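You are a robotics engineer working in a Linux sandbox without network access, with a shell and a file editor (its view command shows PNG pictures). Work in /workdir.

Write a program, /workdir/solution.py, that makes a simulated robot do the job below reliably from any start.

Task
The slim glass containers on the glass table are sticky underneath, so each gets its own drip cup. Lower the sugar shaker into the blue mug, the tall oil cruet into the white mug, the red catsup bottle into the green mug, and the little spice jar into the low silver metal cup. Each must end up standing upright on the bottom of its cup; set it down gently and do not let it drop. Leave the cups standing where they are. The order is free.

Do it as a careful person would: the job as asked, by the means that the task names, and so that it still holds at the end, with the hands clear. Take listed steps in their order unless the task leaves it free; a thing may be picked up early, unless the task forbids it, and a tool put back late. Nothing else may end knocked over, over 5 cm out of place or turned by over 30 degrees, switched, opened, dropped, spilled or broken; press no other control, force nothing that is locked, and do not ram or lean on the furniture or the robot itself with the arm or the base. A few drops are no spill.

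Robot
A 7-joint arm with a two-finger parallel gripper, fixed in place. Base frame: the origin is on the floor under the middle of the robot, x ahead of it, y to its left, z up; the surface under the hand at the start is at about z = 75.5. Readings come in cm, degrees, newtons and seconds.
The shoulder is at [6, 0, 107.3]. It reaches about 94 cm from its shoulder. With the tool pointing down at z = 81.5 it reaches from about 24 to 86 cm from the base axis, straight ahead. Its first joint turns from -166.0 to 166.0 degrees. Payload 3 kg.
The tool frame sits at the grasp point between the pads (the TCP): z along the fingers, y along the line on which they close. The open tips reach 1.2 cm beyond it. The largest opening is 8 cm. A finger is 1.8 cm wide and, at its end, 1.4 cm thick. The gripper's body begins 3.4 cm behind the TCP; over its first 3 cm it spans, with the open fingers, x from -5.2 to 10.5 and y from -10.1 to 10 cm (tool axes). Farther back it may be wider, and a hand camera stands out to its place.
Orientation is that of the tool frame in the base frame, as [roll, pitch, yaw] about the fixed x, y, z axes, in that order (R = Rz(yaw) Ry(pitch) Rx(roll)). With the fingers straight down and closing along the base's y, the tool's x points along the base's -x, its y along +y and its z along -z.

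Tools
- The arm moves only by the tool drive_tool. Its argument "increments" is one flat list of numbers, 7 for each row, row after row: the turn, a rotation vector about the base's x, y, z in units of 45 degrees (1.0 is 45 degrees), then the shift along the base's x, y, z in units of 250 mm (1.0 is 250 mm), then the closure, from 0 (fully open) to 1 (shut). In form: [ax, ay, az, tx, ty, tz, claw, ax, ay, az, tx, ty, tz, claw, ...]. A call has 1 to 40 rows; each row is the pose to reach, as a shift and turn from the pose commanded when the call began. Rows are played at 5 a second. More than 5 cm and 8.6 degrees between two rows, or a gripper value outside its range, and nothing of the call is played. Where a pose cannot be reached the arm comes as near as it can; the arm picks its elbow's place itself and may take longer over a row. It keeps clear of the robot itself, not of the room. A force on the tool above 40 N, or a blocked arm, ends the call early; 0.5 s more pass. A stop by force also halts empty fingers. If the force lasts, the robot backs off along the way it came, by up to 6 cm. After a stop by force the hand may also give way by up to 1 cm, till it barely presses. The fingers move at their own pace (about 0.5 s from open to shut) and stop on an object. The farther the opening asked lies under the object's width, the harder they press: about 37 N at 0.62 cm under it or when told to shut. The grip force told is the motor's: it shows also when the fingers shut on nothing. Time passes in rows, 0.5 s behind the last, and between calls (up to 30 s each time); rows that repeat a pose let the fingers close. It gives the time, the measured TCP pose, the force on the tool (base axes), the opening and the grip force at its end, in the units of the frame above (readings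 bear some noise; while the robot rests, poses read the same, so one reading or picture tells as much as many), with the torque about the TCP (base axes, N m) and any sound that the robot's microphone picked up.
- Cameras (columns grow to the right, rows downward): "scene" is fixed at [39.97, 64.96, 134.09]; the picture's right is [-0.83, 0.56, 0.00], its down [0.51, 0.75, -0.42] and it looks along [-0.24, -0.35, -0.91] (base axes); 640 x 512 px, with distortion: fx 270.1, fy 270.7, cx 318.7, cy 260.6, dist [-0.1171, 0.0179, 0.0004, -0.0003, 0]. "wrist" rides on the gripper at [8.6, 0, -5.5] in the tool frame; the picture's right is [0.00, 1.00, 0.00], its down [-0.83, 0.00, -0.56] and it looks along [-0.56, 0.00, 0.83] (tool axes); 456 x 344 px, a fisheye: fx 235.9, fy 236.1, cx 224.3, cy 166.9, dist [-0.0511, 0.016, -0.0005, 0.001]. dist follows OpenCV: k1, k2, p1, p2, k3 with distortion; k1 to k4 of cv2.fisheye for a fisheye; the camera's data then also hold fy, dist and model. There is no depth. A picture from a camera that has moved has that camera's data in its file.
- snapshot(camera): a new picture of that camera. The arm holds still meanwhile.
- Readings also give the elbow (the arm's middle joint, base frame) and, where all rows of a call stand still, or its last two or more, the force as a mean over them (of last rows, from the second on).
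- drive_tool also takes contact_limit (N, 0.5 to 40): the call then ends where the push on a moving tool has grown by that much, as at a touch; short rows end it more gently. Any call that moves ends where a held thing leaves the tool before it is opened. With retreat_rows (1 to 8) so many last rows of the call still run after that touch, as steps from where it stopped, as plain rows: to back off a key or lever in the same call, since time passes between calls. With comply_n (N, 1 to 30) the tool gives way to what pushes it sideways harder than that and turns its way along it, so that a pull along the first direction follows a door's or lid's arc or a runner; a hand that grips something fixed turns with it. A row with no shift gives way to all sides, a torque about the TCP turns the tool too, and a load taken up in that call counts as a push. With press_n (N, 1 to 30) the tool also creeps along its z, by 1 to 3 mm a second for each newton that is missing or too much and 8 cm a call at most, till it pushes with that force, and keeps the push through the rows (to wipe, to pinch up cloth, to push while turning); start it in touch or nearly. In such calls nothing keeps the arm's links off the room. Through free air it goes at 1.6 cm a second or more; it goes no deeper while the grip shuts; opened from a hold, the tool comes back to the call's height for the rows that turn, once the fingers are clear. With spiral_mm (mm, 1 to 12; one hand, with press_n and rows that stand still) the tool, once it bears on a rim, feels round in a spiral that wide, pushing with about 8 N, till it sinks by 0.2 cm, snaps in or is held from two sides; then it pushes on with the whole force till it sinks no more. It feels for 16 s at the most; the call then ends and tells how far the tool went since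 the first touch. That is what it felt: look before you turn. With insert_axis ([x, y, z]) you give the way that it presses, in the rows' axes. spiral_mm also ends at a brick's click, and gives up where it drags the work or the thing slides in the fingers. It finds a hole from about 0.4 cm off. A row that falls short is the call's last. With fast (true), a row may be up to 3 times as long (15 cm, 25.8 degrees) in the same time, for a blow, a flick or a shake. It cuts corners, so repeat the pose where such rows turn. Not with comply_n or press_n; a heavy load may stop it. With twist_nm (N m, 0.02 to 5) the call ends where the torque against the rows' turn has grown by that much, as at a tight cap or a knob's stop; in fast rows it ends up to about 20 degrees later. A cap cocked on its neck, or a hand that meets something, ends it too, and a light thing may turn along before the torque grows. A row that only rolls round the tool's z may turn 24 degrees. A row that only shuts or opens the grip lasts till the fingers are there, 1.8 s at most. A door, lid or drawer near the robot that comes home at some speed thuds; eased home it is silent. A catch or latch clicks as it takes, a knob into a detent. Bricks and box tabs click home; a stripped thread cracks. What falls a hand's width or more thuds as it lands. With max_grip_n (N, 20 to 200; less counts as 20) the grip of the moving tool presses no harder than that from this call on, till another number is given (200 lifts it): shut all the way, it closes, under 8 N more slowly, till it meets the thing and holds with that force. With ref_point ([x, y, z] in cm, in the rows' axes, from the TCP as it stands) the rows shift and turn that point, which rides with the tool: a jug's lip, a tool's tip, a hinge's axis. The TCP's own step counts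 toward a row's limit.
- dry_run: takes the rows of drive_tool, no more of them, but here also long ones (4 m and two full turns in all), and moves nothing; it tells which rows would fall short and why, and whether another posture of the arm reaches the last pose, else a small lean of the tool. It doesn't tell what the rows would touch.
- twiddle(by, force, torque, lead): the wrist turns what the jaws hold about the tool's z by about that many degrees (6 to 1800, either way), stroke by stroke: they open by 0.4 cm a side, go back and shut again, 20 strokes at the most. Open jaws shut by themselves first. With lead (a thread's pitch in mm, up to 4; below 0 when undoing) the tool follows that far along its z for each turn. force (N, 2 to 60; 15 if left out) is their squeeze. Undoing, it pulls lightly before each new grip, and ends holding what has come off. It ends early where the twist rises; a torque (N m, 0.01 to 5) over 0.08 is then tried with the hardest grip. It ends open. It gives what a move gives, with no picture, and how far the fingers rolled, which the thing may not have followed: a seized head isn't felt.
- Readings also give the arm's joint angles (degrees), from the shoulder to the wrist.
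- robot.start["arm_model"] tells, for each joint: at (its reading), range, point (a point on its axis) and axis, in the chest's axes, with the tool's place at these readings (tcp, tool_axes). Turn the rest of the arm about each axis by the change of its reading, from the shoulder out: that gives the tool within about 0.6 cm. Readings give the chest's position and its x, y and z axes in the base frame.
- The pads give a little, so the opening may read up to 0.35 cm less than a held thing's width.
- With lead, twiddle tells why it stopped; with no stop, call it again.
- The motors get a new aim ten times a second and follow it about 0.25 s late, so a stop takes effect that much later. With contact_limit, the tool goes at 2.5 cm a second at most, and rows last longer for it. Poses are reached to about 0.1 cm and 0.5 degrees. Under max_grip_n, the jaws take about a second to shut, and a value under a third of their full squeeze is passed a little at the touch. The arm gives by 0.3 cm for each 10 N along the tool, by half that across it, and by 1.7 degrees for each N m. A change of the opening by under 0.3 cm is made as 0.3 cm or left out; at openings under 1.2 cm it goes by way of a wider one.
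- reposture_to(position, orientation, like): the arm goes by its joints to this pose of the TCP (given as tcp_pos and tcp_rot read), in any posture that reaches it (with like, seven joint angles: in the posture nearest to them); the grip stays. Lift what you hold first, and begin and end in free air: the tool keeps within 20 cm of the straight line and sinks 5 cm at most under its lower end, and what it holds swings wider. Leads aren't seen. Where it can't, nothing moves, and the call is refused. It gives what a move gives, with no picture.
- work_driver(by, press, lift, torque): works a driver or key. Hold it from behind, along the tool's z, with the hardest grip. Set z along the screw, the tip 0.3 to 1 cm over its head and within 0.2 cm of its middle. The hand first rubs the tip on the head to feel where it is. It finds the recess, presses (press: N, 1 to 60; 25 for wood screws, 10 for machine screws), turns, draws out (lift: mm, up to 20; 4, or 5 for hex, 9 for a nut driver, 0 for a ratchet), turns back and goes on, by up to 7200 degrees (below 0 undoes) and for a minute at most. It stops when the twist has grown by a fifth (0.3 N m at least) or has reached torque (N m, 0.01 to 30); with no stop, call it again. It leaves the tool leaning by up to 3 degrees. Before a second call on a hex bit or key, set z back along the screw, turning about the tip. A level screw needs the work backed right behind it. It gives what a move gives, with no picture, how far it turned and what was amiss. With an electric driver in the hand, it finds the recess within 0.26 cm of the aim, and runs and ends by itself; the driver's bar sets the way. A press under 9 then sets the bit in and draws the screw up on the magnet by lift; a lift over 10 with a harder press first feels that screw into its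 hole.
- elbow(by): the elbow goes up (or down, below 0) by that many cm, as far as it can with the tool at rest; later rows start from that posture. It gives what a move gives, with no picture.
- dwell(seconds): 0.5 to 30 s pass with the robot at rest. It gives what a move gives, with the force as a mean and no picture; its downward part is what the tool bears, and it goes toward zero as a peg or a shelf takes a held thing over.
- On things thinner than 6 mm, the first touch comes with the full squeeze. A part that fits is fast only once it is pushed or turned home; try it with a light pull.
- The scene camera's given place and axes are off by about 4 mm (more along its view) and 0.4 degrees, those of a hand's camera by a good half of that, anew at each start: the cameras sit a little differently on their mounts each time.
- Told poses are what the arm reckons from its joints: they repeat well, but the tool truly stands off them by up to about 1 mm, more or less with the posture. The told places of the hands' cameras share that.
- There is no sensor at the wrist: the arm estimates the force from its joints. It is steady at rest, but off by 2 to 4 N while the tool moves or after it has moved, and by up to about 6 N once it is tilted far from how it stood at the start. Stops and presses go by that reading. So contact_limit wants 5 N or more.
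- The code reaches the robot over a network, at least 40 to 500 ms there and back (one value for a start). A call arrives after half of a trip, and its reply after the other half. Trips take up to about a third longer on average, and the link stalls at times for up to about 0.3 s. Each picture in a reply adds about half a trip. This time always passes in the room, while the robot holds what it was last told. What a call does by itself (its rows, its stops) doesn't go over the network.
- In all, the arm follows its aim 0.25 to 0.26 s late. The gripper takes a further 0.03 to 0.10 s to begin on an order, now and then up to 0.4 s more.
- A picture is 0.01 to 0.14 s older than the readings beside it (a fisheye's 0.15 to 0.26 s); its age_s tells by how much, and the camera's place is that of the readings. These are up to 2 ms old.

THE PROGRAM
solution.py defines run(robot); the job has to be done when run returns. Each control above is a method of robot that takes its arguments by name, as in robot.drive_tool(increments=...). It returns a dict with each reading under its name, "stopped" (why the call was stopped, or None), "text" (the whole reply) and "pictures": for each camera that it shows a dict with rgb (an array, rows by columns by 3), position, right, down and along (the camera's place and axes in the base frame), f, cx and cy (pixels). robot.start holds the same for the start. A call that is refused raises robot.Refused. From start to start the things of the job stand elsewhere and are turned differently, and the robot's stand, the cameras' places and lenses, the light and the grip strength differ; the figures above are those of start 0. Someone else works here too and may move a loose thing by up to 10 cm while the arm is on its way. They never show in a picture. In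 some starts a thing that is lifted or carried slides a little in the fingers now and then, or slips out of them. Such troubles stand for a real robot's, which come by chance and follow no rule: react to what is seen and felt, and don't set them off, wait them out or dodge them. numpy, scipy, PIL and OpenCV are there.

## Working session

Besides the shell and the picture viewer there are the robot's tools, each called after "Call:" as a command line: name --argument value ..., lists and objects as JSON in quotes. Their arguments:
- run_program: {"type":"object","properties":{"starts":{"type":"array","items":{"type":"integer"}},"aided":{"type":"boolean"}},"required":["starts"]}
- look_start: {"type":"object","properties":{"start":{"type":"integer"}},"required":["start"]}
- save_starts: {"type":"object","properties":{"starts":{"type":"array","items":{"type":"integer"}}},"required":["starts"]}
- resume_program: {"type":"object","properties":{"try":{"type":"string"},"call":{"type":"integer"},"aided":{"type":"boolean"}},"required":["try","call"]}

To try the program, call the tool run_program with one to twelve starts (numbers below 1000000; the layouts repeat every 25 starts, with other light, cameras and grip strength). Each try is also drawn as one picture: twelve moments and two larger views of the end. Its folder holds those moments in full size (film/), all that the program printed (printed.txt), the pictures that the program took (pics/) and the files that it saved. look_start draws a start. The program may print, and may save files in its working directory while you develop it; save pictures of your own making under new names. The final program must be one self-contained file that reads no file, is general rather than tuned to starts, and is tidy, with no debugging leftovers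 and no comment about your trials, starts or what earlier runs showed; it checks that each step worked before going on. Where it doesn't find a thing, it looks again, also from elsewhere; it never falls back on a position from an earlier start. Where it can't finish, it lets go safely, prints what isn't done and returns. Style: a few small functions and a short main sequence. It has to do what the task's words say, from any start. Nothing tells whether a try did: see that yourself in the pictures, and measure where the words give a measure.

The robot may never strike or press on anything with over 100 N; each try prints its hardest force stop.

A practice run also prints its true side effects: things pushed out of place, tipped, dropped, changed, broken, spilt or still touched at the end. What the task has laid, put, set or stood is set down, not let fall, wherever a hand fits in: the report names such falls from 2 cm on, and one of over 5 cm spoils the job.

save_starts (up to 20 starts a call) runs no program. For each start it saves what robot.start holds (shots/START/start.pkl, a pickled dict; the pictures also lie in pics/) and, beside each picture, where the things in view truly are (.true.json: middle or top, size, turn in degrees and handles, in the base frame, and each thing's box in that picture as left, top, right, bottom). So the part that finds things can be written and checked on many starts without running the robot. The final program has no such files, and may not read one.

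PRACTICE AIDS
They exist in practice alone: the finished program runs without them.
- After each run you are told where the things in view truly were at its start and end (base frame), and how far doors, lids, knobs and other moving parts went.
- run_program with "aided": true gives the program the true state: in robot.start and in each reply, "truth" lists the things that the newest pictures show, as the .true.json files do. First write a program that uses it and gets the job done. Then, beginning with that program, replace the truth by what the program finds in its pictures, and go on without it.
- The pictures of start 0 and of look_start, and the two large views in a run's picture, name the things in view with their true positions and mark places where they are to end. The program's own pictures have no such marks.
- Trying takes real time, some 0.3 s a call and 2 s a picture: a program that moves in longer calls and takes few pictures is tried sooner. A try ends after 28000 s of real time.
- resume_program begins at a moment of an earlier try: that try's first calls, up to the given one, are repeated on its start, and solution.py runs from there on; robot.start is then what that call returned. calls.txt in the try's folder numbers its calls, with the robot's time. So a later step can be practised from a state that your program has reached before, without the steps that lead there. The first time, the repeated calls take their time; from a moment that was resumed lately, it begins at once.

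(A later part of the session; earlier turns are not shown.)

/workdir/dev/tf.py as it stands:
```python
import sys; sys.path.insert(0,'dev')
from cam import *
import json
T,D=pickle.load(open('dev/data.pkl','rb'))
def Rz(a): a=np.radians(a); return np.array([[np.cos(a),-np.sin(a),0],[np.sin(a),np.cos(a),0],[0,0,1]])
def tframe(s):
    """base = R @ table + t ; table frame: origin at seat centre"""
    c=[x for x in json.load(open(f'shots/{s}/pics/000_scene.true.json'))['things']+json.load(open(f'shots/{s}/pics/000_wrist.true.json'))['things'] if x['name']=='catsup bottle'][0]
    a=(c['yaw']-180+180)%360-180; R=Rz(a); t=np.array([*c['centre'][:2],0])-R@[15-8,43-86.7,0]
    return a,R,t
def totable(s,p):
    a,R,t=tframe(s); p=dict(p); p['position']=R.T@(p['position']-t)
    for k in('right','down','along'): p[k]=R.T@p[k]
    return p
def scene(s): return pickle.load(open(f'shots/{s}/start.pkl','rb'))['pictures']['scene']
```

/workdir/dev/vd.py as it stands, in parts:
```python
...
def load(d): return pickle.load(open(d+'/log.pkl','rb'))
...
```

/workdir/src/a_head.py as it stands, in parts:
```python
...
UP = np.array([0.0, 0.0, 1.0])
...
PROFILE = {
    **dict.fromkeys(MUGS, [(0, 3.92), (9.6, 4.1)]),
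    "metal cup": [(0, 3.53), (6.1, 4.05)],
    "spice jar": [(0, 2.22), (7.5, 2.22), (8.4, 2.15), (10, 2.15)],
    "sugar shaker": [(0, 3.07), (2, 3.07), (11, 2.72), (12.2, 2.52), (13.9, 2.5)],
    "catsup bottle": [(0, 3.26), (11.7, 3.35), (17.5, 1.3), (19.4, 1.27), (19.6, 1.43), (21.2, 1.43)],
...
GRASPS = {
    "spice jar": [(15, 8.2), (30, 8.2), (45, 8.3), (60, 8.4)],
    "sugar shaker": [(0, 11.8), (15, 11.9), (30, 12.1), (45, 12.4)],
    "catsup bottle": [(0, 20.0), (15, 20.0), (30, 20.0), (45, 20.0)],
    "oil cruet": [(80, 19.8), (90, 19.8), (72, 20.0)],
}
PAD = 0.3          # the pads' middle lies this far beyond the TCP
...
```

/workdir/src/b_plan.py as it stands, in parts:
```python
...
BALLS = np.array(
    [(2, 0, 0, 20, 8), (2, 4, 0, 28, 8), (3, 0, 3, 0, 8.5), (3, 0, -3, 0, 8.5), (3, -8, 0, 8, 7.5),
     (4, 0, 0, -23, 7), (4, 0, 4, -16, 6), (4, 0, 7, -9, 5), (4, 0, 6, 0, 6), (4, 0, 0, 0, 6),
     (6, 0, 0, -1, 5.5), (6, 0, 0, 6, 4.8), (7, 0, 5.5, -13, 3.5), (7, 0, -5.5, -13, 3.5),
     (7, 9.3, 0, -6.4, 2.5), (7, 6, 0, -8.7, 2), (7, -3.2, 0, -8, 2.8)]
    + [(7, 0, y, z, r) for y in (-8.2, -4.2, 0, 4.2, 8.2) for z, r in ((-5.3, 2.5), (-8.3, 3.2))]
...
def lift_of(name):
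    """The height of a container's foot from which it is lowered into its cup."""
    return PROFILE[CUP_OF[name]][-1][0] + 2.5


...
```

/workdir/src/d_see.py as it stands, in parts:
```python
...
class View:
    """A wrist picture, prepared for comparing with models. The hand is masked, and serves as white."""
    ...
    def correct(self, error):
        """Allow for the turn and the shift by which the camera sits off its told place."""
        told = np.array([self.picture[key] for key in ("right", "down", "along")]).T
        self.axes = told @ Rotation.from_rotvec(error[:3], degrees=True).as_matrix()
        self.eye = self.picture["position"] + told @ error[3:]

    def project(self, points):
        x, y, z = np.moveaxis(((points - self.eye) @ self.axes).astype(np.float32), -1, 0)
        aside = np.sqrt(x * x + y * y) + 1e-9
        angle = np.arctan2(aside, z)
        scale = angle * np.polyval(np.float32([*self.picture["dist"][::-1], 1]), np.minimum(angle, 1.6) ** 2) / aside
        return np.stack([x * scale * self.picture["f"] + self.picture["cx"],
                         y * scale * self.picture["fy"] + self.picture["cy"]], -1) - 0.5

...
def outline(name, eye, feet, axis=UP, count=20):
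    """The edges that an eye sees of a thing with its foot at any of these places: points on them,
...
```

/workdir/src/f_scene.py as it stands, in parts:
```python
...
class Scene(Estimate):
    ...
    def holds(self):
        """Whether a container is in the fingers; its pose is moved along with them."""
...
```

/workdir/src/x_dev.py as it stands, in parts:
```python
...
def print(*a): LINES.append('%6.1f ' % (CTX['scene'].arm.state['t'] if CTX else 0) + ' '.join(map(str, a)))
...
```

Call:
run_program --starts '[51,52,53]'

```text
start 51: the program ran to its end; ended at 338 s after 192 calls; force stops 0; side effects: none; picture: runs/018_start51/film.png
truly, at the start (base frame, cm): sugar shaker middle [38.5, 8.3, 82.2], turned 43.0 degrees; spice jar middle [23.1, 56.4, 80.5], turned -21.0 degrees; grounds cup top [75.8, 56.0, 75.9], turned -156.0 degrees; oil cruet middle [28.0, 31.7, 86.5], turned 135.0 degrees; mug top [64.6, 37.2, 76.1], turned -119.0 degrees; catsup bottle middle [26.9, 41.0, 86.1], turned 135.0 degrees; mug top [42.3, 43.8, 76.1], turned -38.0 degrees; shaker cap middle [38.5, 8.3, 88.5], turned 43.0 degrees; mug middle [53.8, 16.5, 80.3], turned 142.0 degrees; cruet stopper middle [28.0, 31.7, 100.8], turned 135.0 degrees; shopping list middle [53.0, -4.9, 75.6], its own corners [[60.4, -4.8, 75.5], [49.4, 1.5, 75.5], [45.6, -5.1, 75.5], [56.6, -11.4, 75.5]], 100% lying open; mug middle [63.9, 35.8, 80.3], turned -119.0 degrees
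truly, at the end (base frame, cm): spice jar middle [75.9, 56.0, 80.9], turned 48.0 degrees; grounds cup top [75.8, 56.0, 75.9], turned -156.0 degrees; oil cruet middle [64.9, 37.7, 87.1], turned 82.0 degrees; mug top [64.6, 37.2, 76.1], turned -119.0 degrees; catsup bottle middle [42.2, 43.9, 87.1], turned 125.0 degrees
truly, parts that move: glass cleaner bottle trigger turns from 0 (shut) to 20 (open) degrees: -0 at the start, -0 to -0 on the way, -0 at the end
 338.1 resurvey True set() touches 4 wall 1095

start 52: the program ran to its end; ended at 317 s after 184 calls; force stops 0; side effects: none; picture: runs/018_start52/film.png
truly, at the start (base frame, cm): sugar shaker middle [78.0, -4.6, 82.2], turned 40.0 degrees; spice jar middle [39.6, 24.0, 80.5], turned 112.0 degrees; grounds cup top [67.0, 55.9, 75.9], turned -41.0 degrees; oil cruet middle [60.8, 4.7, 86.5], turned -43.0 degrees; mug top [81.9, 24.2, 76.1], turned 147.0 degrees; catsup bottle middle [45.0, 13.0, 86.1], turned 180.0 degrees; cruet stopper middle [60.8, 4.7, 100.8], turned -43.0 degrees; mug middle [60.8, 22.1, 80.3], turned 112.0 degrees
truly, at the end (base frame, cm): sugar shaker middle [75.7, 10.9, 82.8], turned 62.0 degrees; mug top [75.8, 10.9, 76.1], turned 5.0 degrees; spice jar middle [67.1, 55.8, 80.9], turned 157.0 degrees; grounds cup top [67.0, 55.9, 75.9], turned -41.0 degrees; oil cruet middle [82.1, 24.3, 87.1], turned -57.0 degrees; catsup bottle middle [61.4, 20.7, 86.7], turned -177.0 degrees; mug top [61.4, 20.7, 76.1], turned 112.0 degrees
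 317.1 resurvey True set() touches 4 wall 1019

start 53: the program ran to its end; ended at 409 s after 244 calls; force stops 0; side effects: none; picture: runs/018_start53/film.png
truly, at the start (base frame, cm): sugar shaker middle [45.8, 40.5, 82.2], turned 31.0 degrees; spice jar middle [14.4, 61.8, 80.5], turned 87.0 degrees; grounds cup top [56.9, 60.8, 75.9], turned -2.0 degrees; oil cruet middle [37.0, 46.0, 86.5], turned -163.0 degrees; mug top [35.6, 57.4, 76.1], turned 87.0 degrees; catsup bottle middle [20.0, 48.0, 86.1], turned 180.0 degrees; mug top [26.0, 65.0, 76.1], turned 180.0 degrees; cruet stopper middle [37.0, 46.0, 100.8], turned -163.0 degrees; mug middle [24.5, 65.0, 80.3], turned 180.0 degrees; mug middle [35.7, 58.9, 80.3], turned 87.0 degrees; shaker cap middle [45.8, 40.5, 88.5], turned 31.0 degrees
truly, at the end (base frame, cm): sugar shaker middle [57.3, 43.9, 82.8], turned 22.0 degrees; spice jar middle [56.9, 60.8, 80.9], turned 94.0 degrees; grounds cup top [56.9, 60.8, 75.9], turned -2.0 degrees; oil cruet middle [35.6, 56.9, 87.1], turned -165.0 degrees; catsup bottle middle [26.0, 65.0, 87.1], turned -166.0 degrees; cruet stopper middle [35.6, 56.9, 101.4], turned -165.0 degrees
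 115.8 Setback: the white mug cannot be seen where expected.
 409.2 resurvey True set() touches 5 wall 1312
```

```bash
cd /workdir; cat runs/018_start53/log.txt; echo; cat runs/018_start51/log.txt | grep -v "route\|found"
```

```text
   0.0 DBG route short 0.1 len 86
   7.7 DBG route short 0.5 len 25
  10.8 DBG route short 0.5 len 27
  13.8 DBG route short 0.5 len 27
  16.8 DBG route short 0.4 len 180
  25.8 DBG route short 0.0 len 31
  29.0 DBG route short 0.0 len 49
  32.5 DBG found white mug [35.8 57.4] 0.64
  32.5 DBG found sugar shaker [45.8 40.6] 0.60
  32.5 DBG found oil cruet [37.2 46. ] 0.47
  32.5 DBG found metal cup [57.  60.8] 0.39
  32.5 DBG found green mug [26.4 65. ] 0.38
  32.5 DBG found catsup bottle [20.2 48. ] 0.33
  32.5 DBG found blue mug [57.4 43.8] 0.29
  32.5 DBG found spice jar [14.8 61.8] 0.22
  32.5 DBG in cup spice jar 0.13
  32.5 DBG in cup sugar shaker 0.12
  32.5 DBG in cup catsup bottle 0.13
  32.5 DBG in cup oil cruet 0.22
  32.5 DBG plan [('cat', 30, 3.4), ('oil', 80, 3.7), ('spi', 30, 2.2), ('sug', 0, 3.9)]
  32.5 DBG route short 0.0 len 113
  53.6 DBG see catsup bottle 0.47 184 
  56.3 DBG see catsup bottle 0.61 232 
  63.2 DBG route short 0.0 len 34
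  68.7 DBG see green mug 0.70 205 
  68.7 DBG see catsup bottle 0.47 284 
  68.7 DBG route short 0.5 len 11
  72.8 DBG see catsup bottle 0.58 283 
  83.3 DBG touch True [ 0.11  0.04  0.94 -0.    0.   -0.  ] [-0.3, 1.5, -5.2] [-0.13, 0.11, 0.03]
  84.5 DBG see catsup bottle 0.51 231 
  88.2 DBG route short 0.0 len 7
  90.4 DBG see green mug 0.65 257 
  90.4 DBG see catsup bottle 0.43 380 
  90.4 DBG stands [ 0.19  0.06  1.01 -0.01 -0.   -0.  ]
  90.4 DBG plan [('oil', 80, 3.7), ('spi', 30, 2.2), ('sug', 0, 3.9)]
  90.4 DBG route short 0.0 len 149
 100.6 DBG see oil cruet 0.60 540 
 103.3 DBG see oil cruet 0.62 617 
 110.2 DBG route short 0.5 len 36
 115.8 DBG see white mug 0.00 0 
 115.8 DBG see oil cruet 0.70 498 [ 0.    0.35  0.1  -0.   -0.02  0.  ]
 115.8 Setback: the white mug cannot be seen where expected.
 117.4 DBG see oil cruet 0.72 497 
 117.4 DBG route short 0.6 len 22
 122.1 DBG see oil cruet 0.69 491 [ 0.   -0.69  0.08 -0.    0.03  0.  ]
 133.8 DBG touch True [0.   0.1  0.21 0.01 0.   0.  ] [1.6, 0.5, -2.2] [-0.21, -0.03, 0.33]
 134.9 DBG see oil cruet 0.70 488 
 140.1 DBG route short 0.0 len 115
 147.9 DBG route short 0.5 len 25
 150.9 DBG route short 0.5 len 27
 153.9 DBG route short 0.5 len 27
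 156.9 DBG route short 0.4 len 180
 165.9 DBG route short 0.0 len 31
 169.8 DBG route short 0.0 len 49
 174.1 DBG found white mug [35.6 57.4] 0.62
 174.1 DBG found sugar shaker [46.  40.6] 0.60
 174.1 DBG found oil cruet [37.2 46.6] 0.48
 174.1 DBG found metal cup [57.2 60.8] 0.39
 174.1 DBG found green mug [26.2 64.6] 0.35
 174.1 DBG found blue mug [57.4 43.8] 0.27
 174.1 DBG found spice jar [14.4 61.8] 0.26
 174.1 DBG found catsup bottle [26.  64.8] 0.20
 174.1 DBG in cup spice jar 0.17
 174.1 DBG in cup sugar shaker 0.14
 174.1 DBG in cup catsup bottle 0.42
 174.1 DBG in cup oil cruet 0.23
 174.1 DBG plan [('oil', 80, 3.7), ('sug', 0, 3.9), ('spi', 30, 2.2)]
 174.1 DBG route short 0.0 len 205
 207.9 DBG see oil cruet 0.60 540 
 211.4 DBG see oil cruet 0.69 615 
 218.3 DBG route short 0.1 len 74
 234.8 DBG see white mug 0.70 243 
 234.8 DBG see oil cruet 0.63 504 [ 0.16  0.31  0.2  -0.01 -0.02  0.  ]
 234.8 DBG route short 0.0 len 50
 248.8 DBG see oil cruet 0.41 506 
 259.7 DBG touch True [-0.01 -0.03  0.91 -0.    0.    0.  ] [1.0, 0.3, -1.9] [-0.15, -0.16, 0.3]
 260.8 DBG see oil cruet 0.46 505 
 265.6 DBG route short 0.0 len 0
 267.8 DBG see white mug 0.76 283 
 267.8 DBG see oil cruet 0.54 450 [ 0.  -0.6  0.   0.   0.   0. ]
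 267.8 DBG stands [ 0.02 -0.82  0.73 -0.   -0.    0.  ]
 267.8 DBG plan [('sug', 0, 3.9), ('spi', 30, 2.2)]
 267.8 DBG route short 0.0 len 154
 278.3 DBG see sugar shaker 0.63 519 
 280.9 DBG see sugar shaker 0.69 684 
 287.6 DBG route short 0.3 len 28
 292.7 DBG see blue mug 0.71 291 
 292.7 DBG see sugar shaker 0.73 676 
 292.7 DBG route short 0.0 len 6
 296.3 DBG see sugar shaker 0.70 678 
 308.1 DBG touch True [ 0.01 -0.02  0.59  0.    0.    0.  ] [0.0, 0.6, -2.0] [0.11, -0.04, 0.11]
 309.2 DBG see sugar shaker 0.58 449 
 313.4 DBG route short 0.0 len 2
 315.6 DBG see blue mug 0.62 354 
 315.6 DBG see sugar shaker 0.53 491 
 315.6 DBG stands [-0.09 -0.03  0.57  0.   -0.   -0.  ]
 315.6 DBG plan [('spi', 30, 2.1)]
 315.6 DBG route short 0.0 len 92
 323.9 DBG see spice jar 0.41 266 
 326.6 DBG see spice jar 0.39 378 
 333.1 DBG route short 0.0 len 114
 353.9 DBG see metal cup 0.75 302 
 353.9 DBG see spice jar 0.72 509 
 353.9 DBG route short 0.0 len 11
 357.9 DBG see spice jar 0.70 508 
 368.1 DBG touch True [ 0.01  0.02  0.29  0.   -0.   -0.  ] [0.0, 1.6, 1.3] [-0.1, -0.06, 0.21]
 369.2 DBG see spice jar 0.66 407 
 372.9 DBG route short 0.0 len 1
 375.0 DBG see metal cup 0.70 300 
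 375.0 DBG see spice jar 0.67 272 
 375.0 DBG stands [-0.05 -0.04  0.48  0.    0.   -0.  ]
 375.0 The spice jar stands in the metal cup.
 375.0 The sugar shaker stands in the blue mug.
 375.0 The catsup bottle stands in the green mug.
 375.0 The oil cruet stands in the white mug.
 375.0 places {'blue ': array([57.37, 43.99, 75.5 ,  0.  ,  0.  ]), 'green': array([26.07, 65.03, 75.5 ,  0.  ,  0.  ]), 'white': array([35.6 , 57.36, 75.5 ,  0.  ,  0.  ]), 'metal': array([56.97, 60.79, 75.5 ,  0.  ,  0.  ]), 'spice': array([56.92, 60.75, 75.98,  0.  ,  0.  ]), 'sugar': array([57.23, 43.96, 76.07,  0.  , -0.  ]), 'catsu': array([25.95, 65.02, 76.  ,  0.  ,  0.  ]), 'oil c': array([35.65, 56.64, 76.24, -0.  , -0.  ])}
 375.0 DBG route short 0.1 len 140
 383.5 DBG route short 0.5 len 24
 386.4 DBG route short 0.5 len 27
 389.3 DBG route short 0.5 len 27
 392.4 DBG route short 0.4 len 180
 401.4 DBG route short 0.0 len 32
 404.8 DBG route short 0.0 len 50
 409.2 DBG found white mug [35.6 57.4] 0.70
 409.2 DBG found metal cup [57.2 60.6] 0.37
 409.2 DBG found green mug [26.2 64.6] 0.32
 409.2 DBG found blue mug [57.2 44. ] 0.30
 409.2 DBG found oil cruet [35.4 57. ] 0.30
 409.2 DBG found sugar shaker [57.4 44. ] 0.24
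 409.2 DBG found catsup bottle [26. 65.] 0.18
 409.2 DBG found spice jar [57. 61.] 0.12
 409.2 DBG in cup spice jar 0.42
 409.2 DBG in cup sugar shaker 0.45
 409.2 DBG in cup catsup bottle 0.41
 409.2 DBG in cup oil cruet 0.52
 409.2 resurvey True set()
  35.6 DBG in cup spice jar 0.11
  35.6 DBG in cup sugar shaker 0.11
  35.6 DBG in cup catsup bottle 0.10
  35.6 DBG in cup oil cruet 0.08
  35.6 DBG plan [('sug', 15, 3.6), ('spi', 45, 1.9), ('oil', 80, 4.0), ('cat', 0, 4.0)]
  59.2 DBG see sugar shaker 0.64 449 
  62.1 DBG see sugar shaker 0.65 594 
  75.0 DBG see blue mug 0.74 281 
  75.0 DBG see sugar shaker 0.45 647 
  79.6 DBG see sugar shaker 0.55 652 
  91.3 DBG touch True [ 0.06  0.01  0.53 -0.    0.   -0.  ] [-0.2, 0.7, -0.2] [-0.13, -0.08, 0.08]
  92.6 DBG see sugar shaker 0.52 484 
  98.7 DBG see blue mug 0.71 297 
  98.7 DBG see sugar shaker 0.61 375 
  98.7 DBG stands [ 0.   -0.02  0.47 -0.    0.01 -0.  ]
  98.7 DBG plan [('spi', 60, 1.9), ('oil', 80, 3.9), ('cat', 0, 4.0)]
 108.0 DBG see spice jar 0.55 431 
 111.1 DBG see spice jar 0.59 487 
 160.3 DBG see metal cup 0.69 338 
 160.3 DBG see spice jar 0.43 251 
 174.7 DBG see spice jar 0.50 251 
 185.4 DBG touch True [ 0.1  -0.02  0.35  0.    0.   -0.  ] [-4.0, -1.5, 2.2] [-0.23, 0.13, -0.09]
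 186.6 DBG see spice jar 0.68 244 
 193.0 DBG see metal cup 0.74 338 
 193.0 DBG see spice jar 0.57 375 
 193.0 DBG stands [ 0.15  0.01  0.35 -0.   -0.01 -0.  ]
 193.0 DBG plan [('oil', 80, 3.9), ('cat', 0, 4.0)]
 203.0 DBG see oil cruet 0.60 542 
 206.2 DBG see oil cruet 0.60 620 
 226.5 DBG see white mug 0.68 247 
 226.5 DBG see oil cruet 0.43 477 
 234.1 DBG see oil cruet 0.49 493 [-0.06 -0.34  0.19  0.    0.02 -0.  ]
 245.5 DBG touch True [0.05 0.04 0.74 0.   0.01 0.  ] [-2.6, -0.5, 0.1] [-0.4, 0.15, 0.07]
 246.7 DBG see oil cruet 0.61 477 [-0.12 -0.68 -0.01  0.01  0.03 -0.  ]
 253.2 DBG see white mug 0.76 313 
 253.2 DBG see oil cruet 0.50 537 [ 0.  -0.6  0.   0.   0.   0. ]
 253.2 DBG stands [-0.04 -0.58  0.64  0.01  0.03  0.  ]
 253.2 DBG plan [('cat', 0, 4.0)]
 262.1 DBG see catsup bottle 0.57 368 
 265.1 DBG see catsup bottle 0.66 496 
 276.8 DBG see green mug 0.70 228 
 276.8 DBG see catsup bottle 0.68 562 
 285.3 DBG see catsup bottle 0.60 555 
 296.7 DBG touch True [ 0.05 -0.    0.99 -0.01  0.   -0.  ] [0.7, -0.5, -4.4] [-0.12, -0.18, 0.26]
 297.9 DBG see catsup bottle 0.66 440 
 304.2 DBG see green mug 0.67 252 
 304.2 DBG see catsup bottle 0.53 338 
 304.2 DBG stands [ 0.21 -0.03  1.01 -0.01  0.01 -0.  ]
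 304.2 The spice jar stands in the metal cup.
 304.2 The sugar shaker stands in the blue mug.
 304.2 The catsup bottle stands in the green mug.
 304.2 The oil cruet stands in the white mug.
 304.2 places {'blue ': array([54.93, 15.65, 75.5 ,  0.  ,  0.  ]), 'green': array([42.21, 43.86, 75.5 ,  0.  ,  0.  ]), 'white': array([64.58, 37.18, 75.5 ,  0.  ,  0.  ]), 'metal': array([75.78, 56.02, 75.5 ,  0.  ,  0.  ]), 'spice': array([75.95, 55.98, 75.88, -0.  , -0.01]), 'sugar': array([55.01, 15.55, 76.01, -0.  ,  0.01]), 'catsu': array([42.42, 43.83, 76.51, -0.01,  0.01]), 'oil c': array([64.57, 36.63, 76.14,  0.01,  0.03])}
 338.1 DBG in cup spice jar 0.36
 338.1 DBG in cup sugar shaker 0.41
 338.1 DBG in cup catsup bottle 0.41
 338.1 DBG in cup oil cruet 0.50
 338.1 resurvey True set()
```

View /workdir/runs/018_start53/film.png

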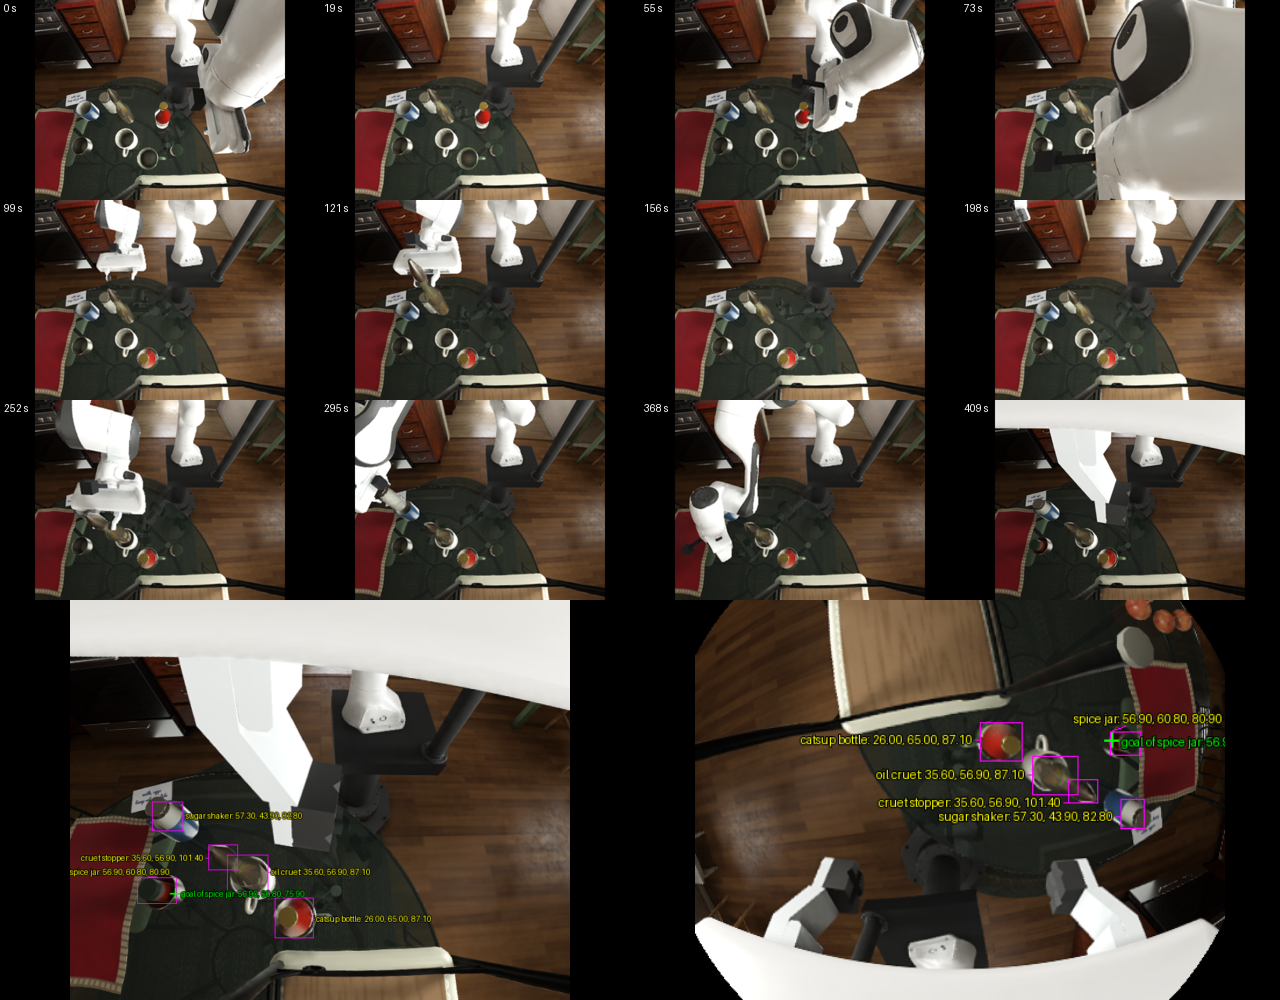

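```bash
cd /workdir; cat dev/vd.py dev/sh.py; cat > dev/ov.py <<'EOF'
# overlay logged estimates (state AFTER the look = next log's state is unknown, so use state at snap) : ov.py RUN t0 t1 cols [names]
import sys, pickle, numpy as np, cv2
src = ''.join(open('/workdir/src/%s.py' % n).read() for n in 'a_head b_plan c_arm d_see e_fit f_scene g_job'.split())
exec(src)
log = pickle.load(open('/workdir/runs/%s/log.pkl' % sys.argv[1], 'rb'))
t0, t1, cols = float(sys.argv[2]), float(sys.argv[3]), int(sys.argv[4])
tiles = []
for e in log:
    if t0 <= e['t'] <= t1:
        im = cv2.resize(e['pic']['rgb'], None, fx=1.5, fy=1.5, interpolation=cv2.INTER_CUBIC)
        cv2.putText(im, '%.0f %s' % (e['t'], e['tag']), (5, 20), 0, 0.6, (255, 255, 0), 2)
        tiles.append(im)
while len(tiles) % cols: tiles.append(tiles[0] * 0)
cv2.imwrite('/workdir/dev/o.png', np.vstack([np.hstack(tiles[i:i + cols]) for i in range(0, len(tiles), cols)])[..., ::-1])
EOF
python dev/ov.py 018_start51 200 255 3
```

```text
import sys,time,pickle,glob,os; sys.path.insert(0,'dev')
from tf import T,D,tframe,save,gam
exec(open('src/a_head.py').read()+open('src/b_plan.py').read()+open('src/d_see.py').read()+open('src/e_fit.py').read())
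np.set_printoptions(precision=2,suppress=True,linewidth=200)
NM=dict(shaker='sugar shaker',jar='spice jar',cruet='oil cruet',catsup='catsup bottle',tin='metal cup',blue='blue mug',white='white mug',green='green mug')
def truth(s): return {NM[k]:np.array(v) for k,v in T[s%25].items() if k in NM}
def hand_of(l):
    b=BALLS[(BALLS[:,0]==7)&(BALLS[:,3]>-6)].copy(); f=b[:,3]>-3; b[f,2]-=np.sign(b[f,2])*(8-l['opening'])/2
    return np.c_[b[:,1:4]@l['axes'].T+l['point'],b[:,4]]
def load(d): return pickle.load(open(d+'/log.pkl','rb'))
RUNS=sorted(glob.glob('runs/014_*')+glob.glob('runs/016_*'),key=lambda d:int(d.split('start')[1]))
def sn(d): return int(d.split('start')[1])
import sys,pickle; sys.path.insert(0,'dev')
from cam import *
L=pickle.load(open(sys.argv[1]+'/log.pkl','rb'))
sel=[l for l in L if any(k in l['tag'] for k in sys.argv[2].split(','))]
ims=[]
for l in sel:
    im=gam(l['pic']['rgb']).copy(); cv2.putText(im,l['tag'],(60,338),0,.55,(255,0,255),2); ims.append(im)
n=int(sys.argv[3]) if len(sys.argv)>3 else 4
while len(ims)%n: ims.append(ims[0]*0)
save('dev/o.png',np.vstack([np.hstack(ims[i:i+n]) for i in range(0,len(ims),n)]))
```

View /workdir/dev/o.png

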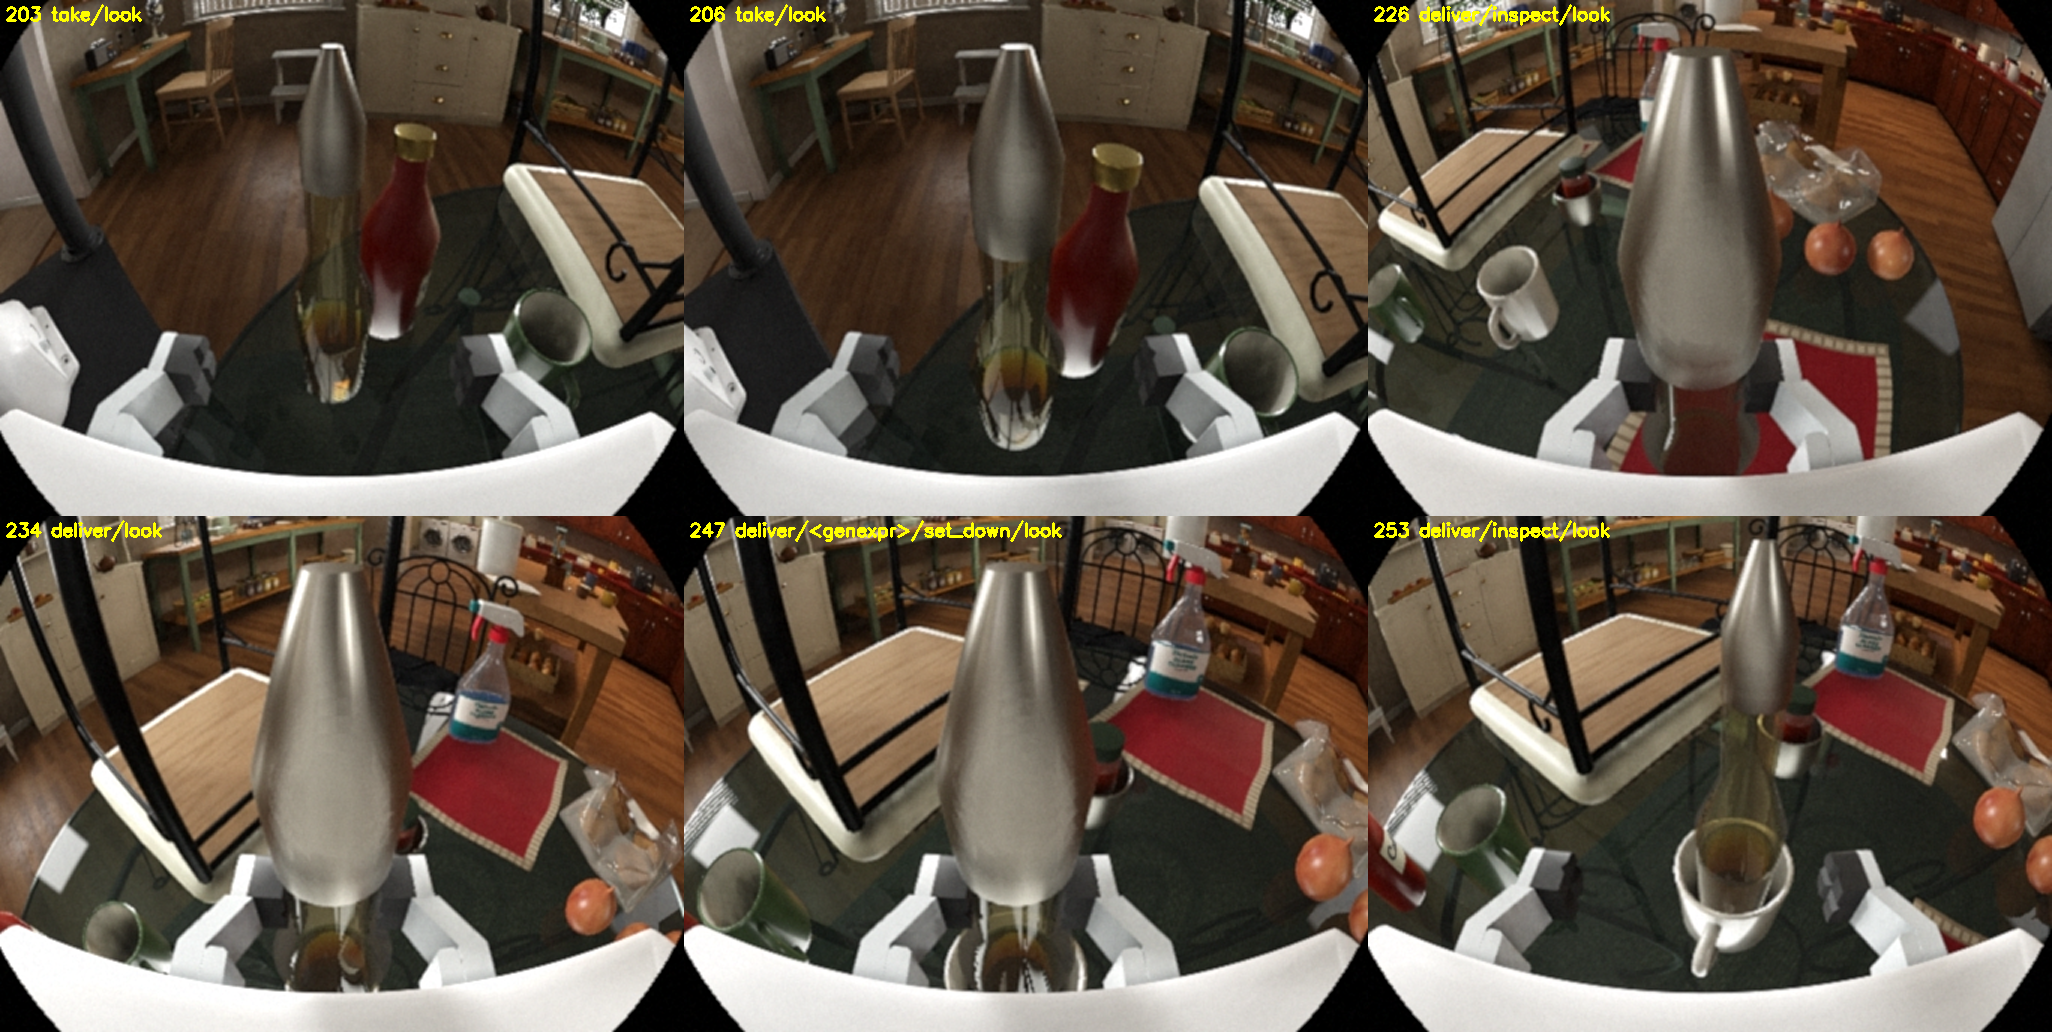

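```bash
cd /workdir; cat > dev/lg.py <<'EOF'
import sys, pickle, glob, numpy as np, cv2
exec(''.join(open('/workdir/src/%s.py' % n).read() for n in 'a_head b_plan c_arm d_see e_fit f_scene g_job'.split()))
np.set_printoptions(precision=2, suppress=True, linewidth=200)
def load(r): return pickle.load(open('/workdir/runs/%s/log.pkl' % r, 'rb'))
def hand_of(l):
    b=BALLS[(BALLS[:,0]==7)&(BALLS[:,3]>-6)].copy(); f=b[:,3]>-3; b[f,2]-=np.sign(b[f,2])*(8-l['opening'])/2
    return np.c_[b[:,1:4]@l['axes'].T+l['point'],b[:,4]]
def view_of(l):
    v = View(l['pic'], hand_of(l)); v.correct(l['state'][:6]); return v
def pose_of(l, name):
    i = list(PROFILE).index(name); return l['state'][6 + 6 * i: 12 + 6 * i].copy()
def gam(im): return (255 * (im / 255.) ** 0.7).astype(np.uint8)
def draw(v, items, k=3, box=None):
    im = cv2.resize(gam(v.picture['rgb']), None, fx=k, fy=k, interpolation=cv2.INTER_CUBIC)
    for name, pose, col in items:
        p, s, sh = (x[0] for x in outline(name, v.eye, pose[None, :3], pose[3:], 60))
        for u in v.project(p[sh]): cv2.circle(im, tuple(np.round((u + .5) * k - .5).astype(int).tolist()), 1, col, -1)
    return im if box is None else im[box[1] * k:box[3] * k, box[0] * k:box[2] * k]
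def sheet(tiles, cols):
    while len(tiles) % cols: tiles.append(tiles[0] * 0)
    cv2.imwrite('/workdir/dev/o.png', np.vstack([np.hstack(tiles[i:i + cols]) for i in range(0, len(tiles), cols)])[..., ::-1])
EOF
cat > dev/t1.py <<'EOF'
exec(open('/workdir/dev/lg.py').read())
tiles = []
for r in ('018_start51', '018_start52', '018_start53'):
    L = load(r); n = 'oil cruet'
    i = [k for k, l in enumerate(L) if l['held'] == n][0]
    l = L[i]; prev = L[i - 1]
    # state at snap: pose as of last holds() (after the lift); carry it along with the tool
    print(r, l['tag'], pose_of(l, n), pose_of(prev, n), l['opening'])
    P = pose_of(l, n); ax = prev['axes']
    foot0 = P[:3] - lift_of(n) * UP
    lean, h = GRASPS[n][0]
    tcp0 = foot0 + h * UP - PAD * ax[:, 2]
    turn = l['axes'] @ ax.T
    pose = np.r_[l['point'] + turn @ (foot0 - tcp0), turn @ UP]
    tiles.append(draw(view_of(prev), [(n, np.r_[foot0, UP], (255, 0, 255))], 3, (170, 10, 280, 330)))
    tiles.append(draw(view_of(l), [(n, pose, (255, 0, 255))], 3, (150, 10, 300, 330)))
sheet(tiles, 6)
EOF
python dev/t1.py
```

```text
018_start51 deliver/inspect/look [28.02 31.72 87.62  0.    0.    1.  ] [28.06 31.74 75.5   0.    0.    1.  ] 2.67
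018_start52 deliver/inspect/look [60.9   4.54 87.58 -0.    0.    1.  ] [60.87  4.61 75.5   0.    0.    1.  ] 2.7
018_start53 deliver/inspect/look [37.18 46.05 87.53 -0.   -0.    1.  ] [37.06 46.   75.5   0.    0.    1.  ] 2.65
```

View /workdir/dev/o.png

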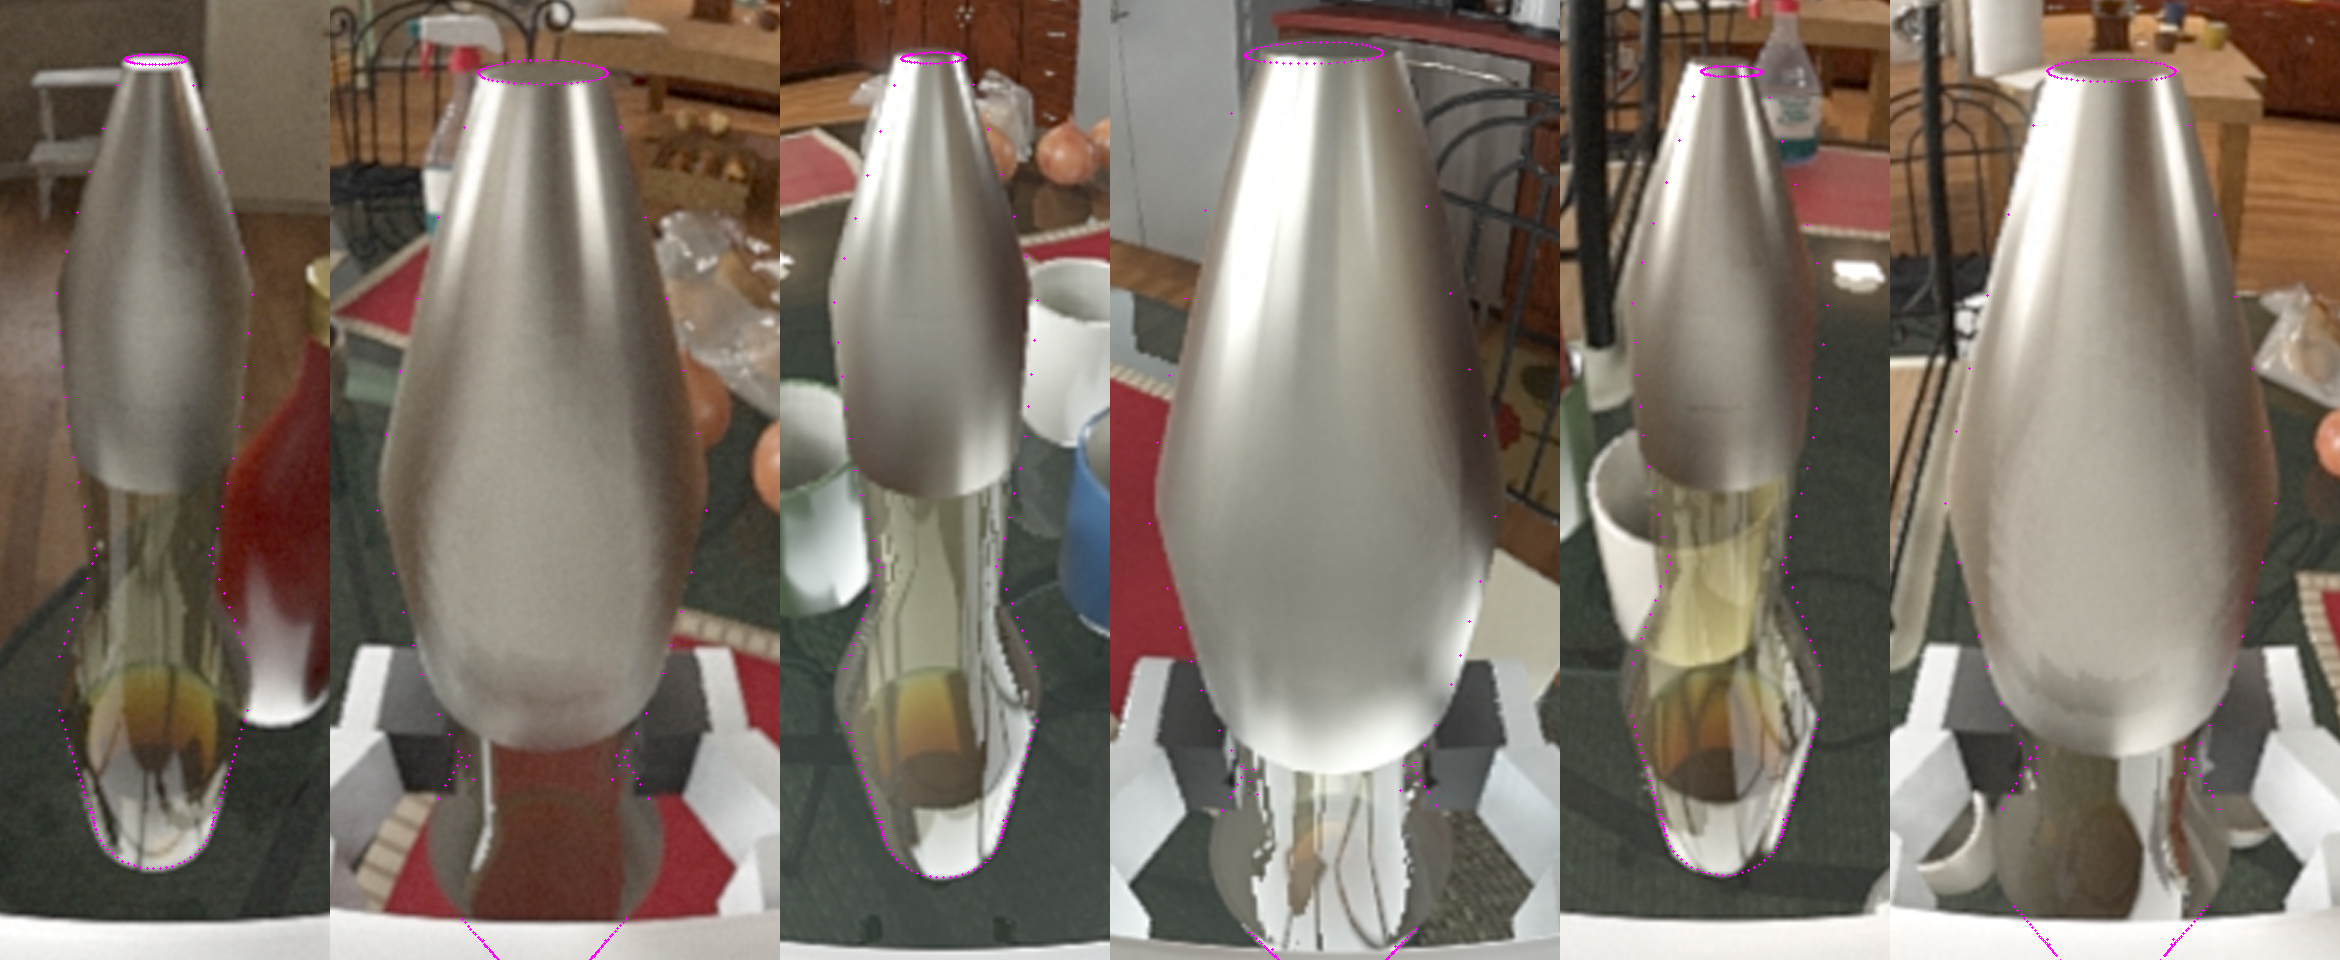

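```bash
cd /workdir; ls runs/018_start51 runs/018_start51/film | head -40; head -c 1500 runs/018_start51/calls.txt; cat dev/tf.py | head -30; cat dev/fake2.py
```

```text
runs/018_start51:
calls.txt
film
film.png
log.pkl
log.txt
pics
printed.txt
solution.py

runs/018_start51/film:
00_0s.png
01_17s.png
02_52s.png
03_74s.png
04_91s.png
05_108s.png
06_139s.png
07_170s.png
08_202s.png
09_237s.png
10_297s.png
11_338s.png
1 1.7 s drive_tool
2 3.0 s drive_tool
3 5.3 s reposture_to
4 7.0 s reposture_to
5 8.3 s dwell
6 8.5 s snapshot
7 10.3 s reposture_to
8 11.6 s dwell
9 11.9 s snapshot
10 13.7 s reposture_to
11 14.8 s dwell
12 15.1 s snapshot
13 16.9 s reposture_to
14 18.1 s dwell
15 18.3 s snapshot
16 20.4 s reposture_to
17 22.4 s reposture_to
18 24.3 s reposture_to
19 26.3 s reposture_to
20 27.5 s dwell
21 27.7 s snapshot
22 30.4 s reposture_to
23 31.6 s dwell
24 31.8 s snapshot
25 34.4 s reposture_to
26 35.6 s dwell
27 35.8 s snapshot
28 52.0 s reposture_to
29 54.8 s reposture_to
30 56.8 s reposture_to
31 58.0 s reposture_to
32 59.2 s dwell
33 59.4 s snapshot
34 60.9 s drive_tool
35 62.1 s dwell
36 62.3 s snapshot
37 65.5 s drive_tool
38 67.0 s drive_tool
39 69.2 s drive_tool
40 73.8 s drive_tool
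41 75.0 s dwell
42 75.2 s snapshot
43 78.4 s drive_tool
44 79.6 s dwell
45 79.8 s snapshot
46 81.7 s drive_tool
47 82.8 s drive_tool
48 84.9 s drive_tool
49 88.4 s drive_tool
50 91.3 s drive_tool
51 92.6 s dwell
52 92.8 s snapshot
53 94.6 s drive_tool
54 96.4 s drive_tool
55 97.5 s reposture_to
56 98.7 s dwell
57 98.8 s snapshot
58 101.9 s reposture_to
59 103.4 s reposture_to
60 104.8 s reposture_to
61 106.8 s reposture_to
62 108.0 s dwell
63 108.3 s snapshot
64 109.9 s drive_tool
65 111.1 s dwell
66 111.3 s snapshot
67 114.4 s drive_tool
68 116.0 s drive_tool
69 117.7 s drive_tool
70 122.3 s drive_tool
71 125.7 s drive_tool
72 129.8 s drive_tool
73 133.5 s drive_tool
74 135.4 s reposture_to
75 138.import sys; sys.path.insert(0,'dev')
from cam import *
import json
T,D=pickle.load(open('dev/data.pkl','rb'))
def Rz(a): a=np.radians(a); return np.array([[np.cos(a),-np.sin(a),0],[np.sin(a),np.cos(a),0],[0,0,1]])
def tframe(s):
    """base = R @ table + t ; table frame: origin at seat centre"""
    c=[x for x in json.load(open(f'shots/{s}/pics/000_scene.true.json'))['things']+json.load(open(f'shots/{s}/pics/000_wrist.true.json'))['things'] if x['name']=='catsup bottle'][0]
    a=(c['yaw']-180+180)%360-180; R=Rz(a); t=np.array([*c['centre'][:2],0])-R@[15-8,43-86.7,0]
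    return a,R,t
def totable(s,p):
    a,R,t=tframe(s); p=dict(p); p['position']=R.T@(p['position']-t)
    for k in('right','down','along'): p[k]=R.T@p[k]
    return p
def scene(s): return pickle.load(open(f'shots/{s}/start.pkl','rb'))['pictures']['scene']
# kinematic stand-in with logged survey pictures; afterwards looks only follow the grip
import sys,pickle,glob,numpy as np,os,time
from scipy.spatial.transform import Rotation as Rot
G={}; exec(open('/workdir/solution.py').read(),G); G['FINAL_SURVEY']=False
class Fake:
    class Refused(Exception): pass
    def __init__(s,d):
        n=int(d.split('start')[1]); s.start=pickle.load(open(f'/workdir/shots/{n%25}/start.pkl','rb')); s.q=np.array(s.start['joint angles']); s.t=0; s.o=8
        s.L=[l for l in pickle.load(open(d+'/log.pkl','rb')) if l['tag']=='survey']
    def st(s,stop=None):
        p,R=G['tool_pose'](s.q); return {'t':round(s.t,1),'tcp_pos':list(p),'tcp_rot':G['angles_of'](R),'joint angles':s.q,'stopped':stop,'opening':s.o,'ft_force':0,'torque':0}
    def drive_tool(s,increments,**k):
        p,R=G['tool_pose'](s.q); sc=G['CTX'].get('scene'); rows=np.reshape(increments,(-1,7)); d=np.diff(np.vstack([0*rows[:1],rows]),axis=0)
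        assert len(rows)<=40 and np.linalg.norm(d[:,:3],axis=1).max()*45<8.6 and np.linalg.norm(d[:,3:6],axis=1).max()*25<5,rows
        for r in rows:
            s.q=G['solve'](s.q,p+25*r[3:6],Rot.from_rotvec(r[:3]*45,degrees=True).as_matrix()@R)[0]; s.t+=.2
            if not r[6]: s.o=8
            elif s.o==8: n=min(G['CUP_OF'],key=lambda n:np.hypot(*(sc.places[n]-p[:2]))); s.o=dict(spi=4.4,sug=5.2,cat=2.7,oil=2.7)[n[:3]]
            if sc and sc.held and 'contact_limit' in k and sc.pose[sc.held][2]+25*r[5]<76.2: return s.st('touch')
        s.t+=.7; return s.st()
    def reposture_to(s,position,orientation,like):
        assert abs(Rot.from_euler('xyz',orientation,degrees=True).as_matrix()-G['tool_pose'](np.array(like))[1]).max()<1e-6
        s.t+=.9+.03*abs(s.q-like).max(); s.q=np.array(like); return s.st()
    def dwell(s,seconds): s.t+=seconds; return s.st()
    def snapshot(s,camera): p=G['tool_pose'](s.q)[0]; return dict(pictures={camera:min(s.L,key=lambda l:np.linalg.norm(l['point']-p))['pic']})
os.chdir('/tmp'); G['CONFIRMED'].update({k:-1 for k in G['CONFIRMED']}); look=G['Scene'].look
def quiet(self,*w):
    self.holds(); st=self.state.copy(); look(self,*w); self.state[:]=st
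G['Scene'].look=quiet
for n in sys.argv[1:]:
    G['LINES'].clear(); G['LOG'].clear(); G['CTX'].clear(); f=Fake(glob.glob(f'/workdir/runs/01[46]_start{n}')[0]); G['run'](f)
    print(n,'t %.0f'%f.t,*[l[16:] for l in G['LINES'] if 'DBG plan' in l][:1],' '.join(l.split()[4]+'/'+l.split()[6] for l in G['LINES'] if 'DBG route' in l and (float(l.split()[4])>1 or 'fail' in l)),'incup',[l.split()[-1] for l in G['LINES'] if 'in cup' in l],flush=True)
```

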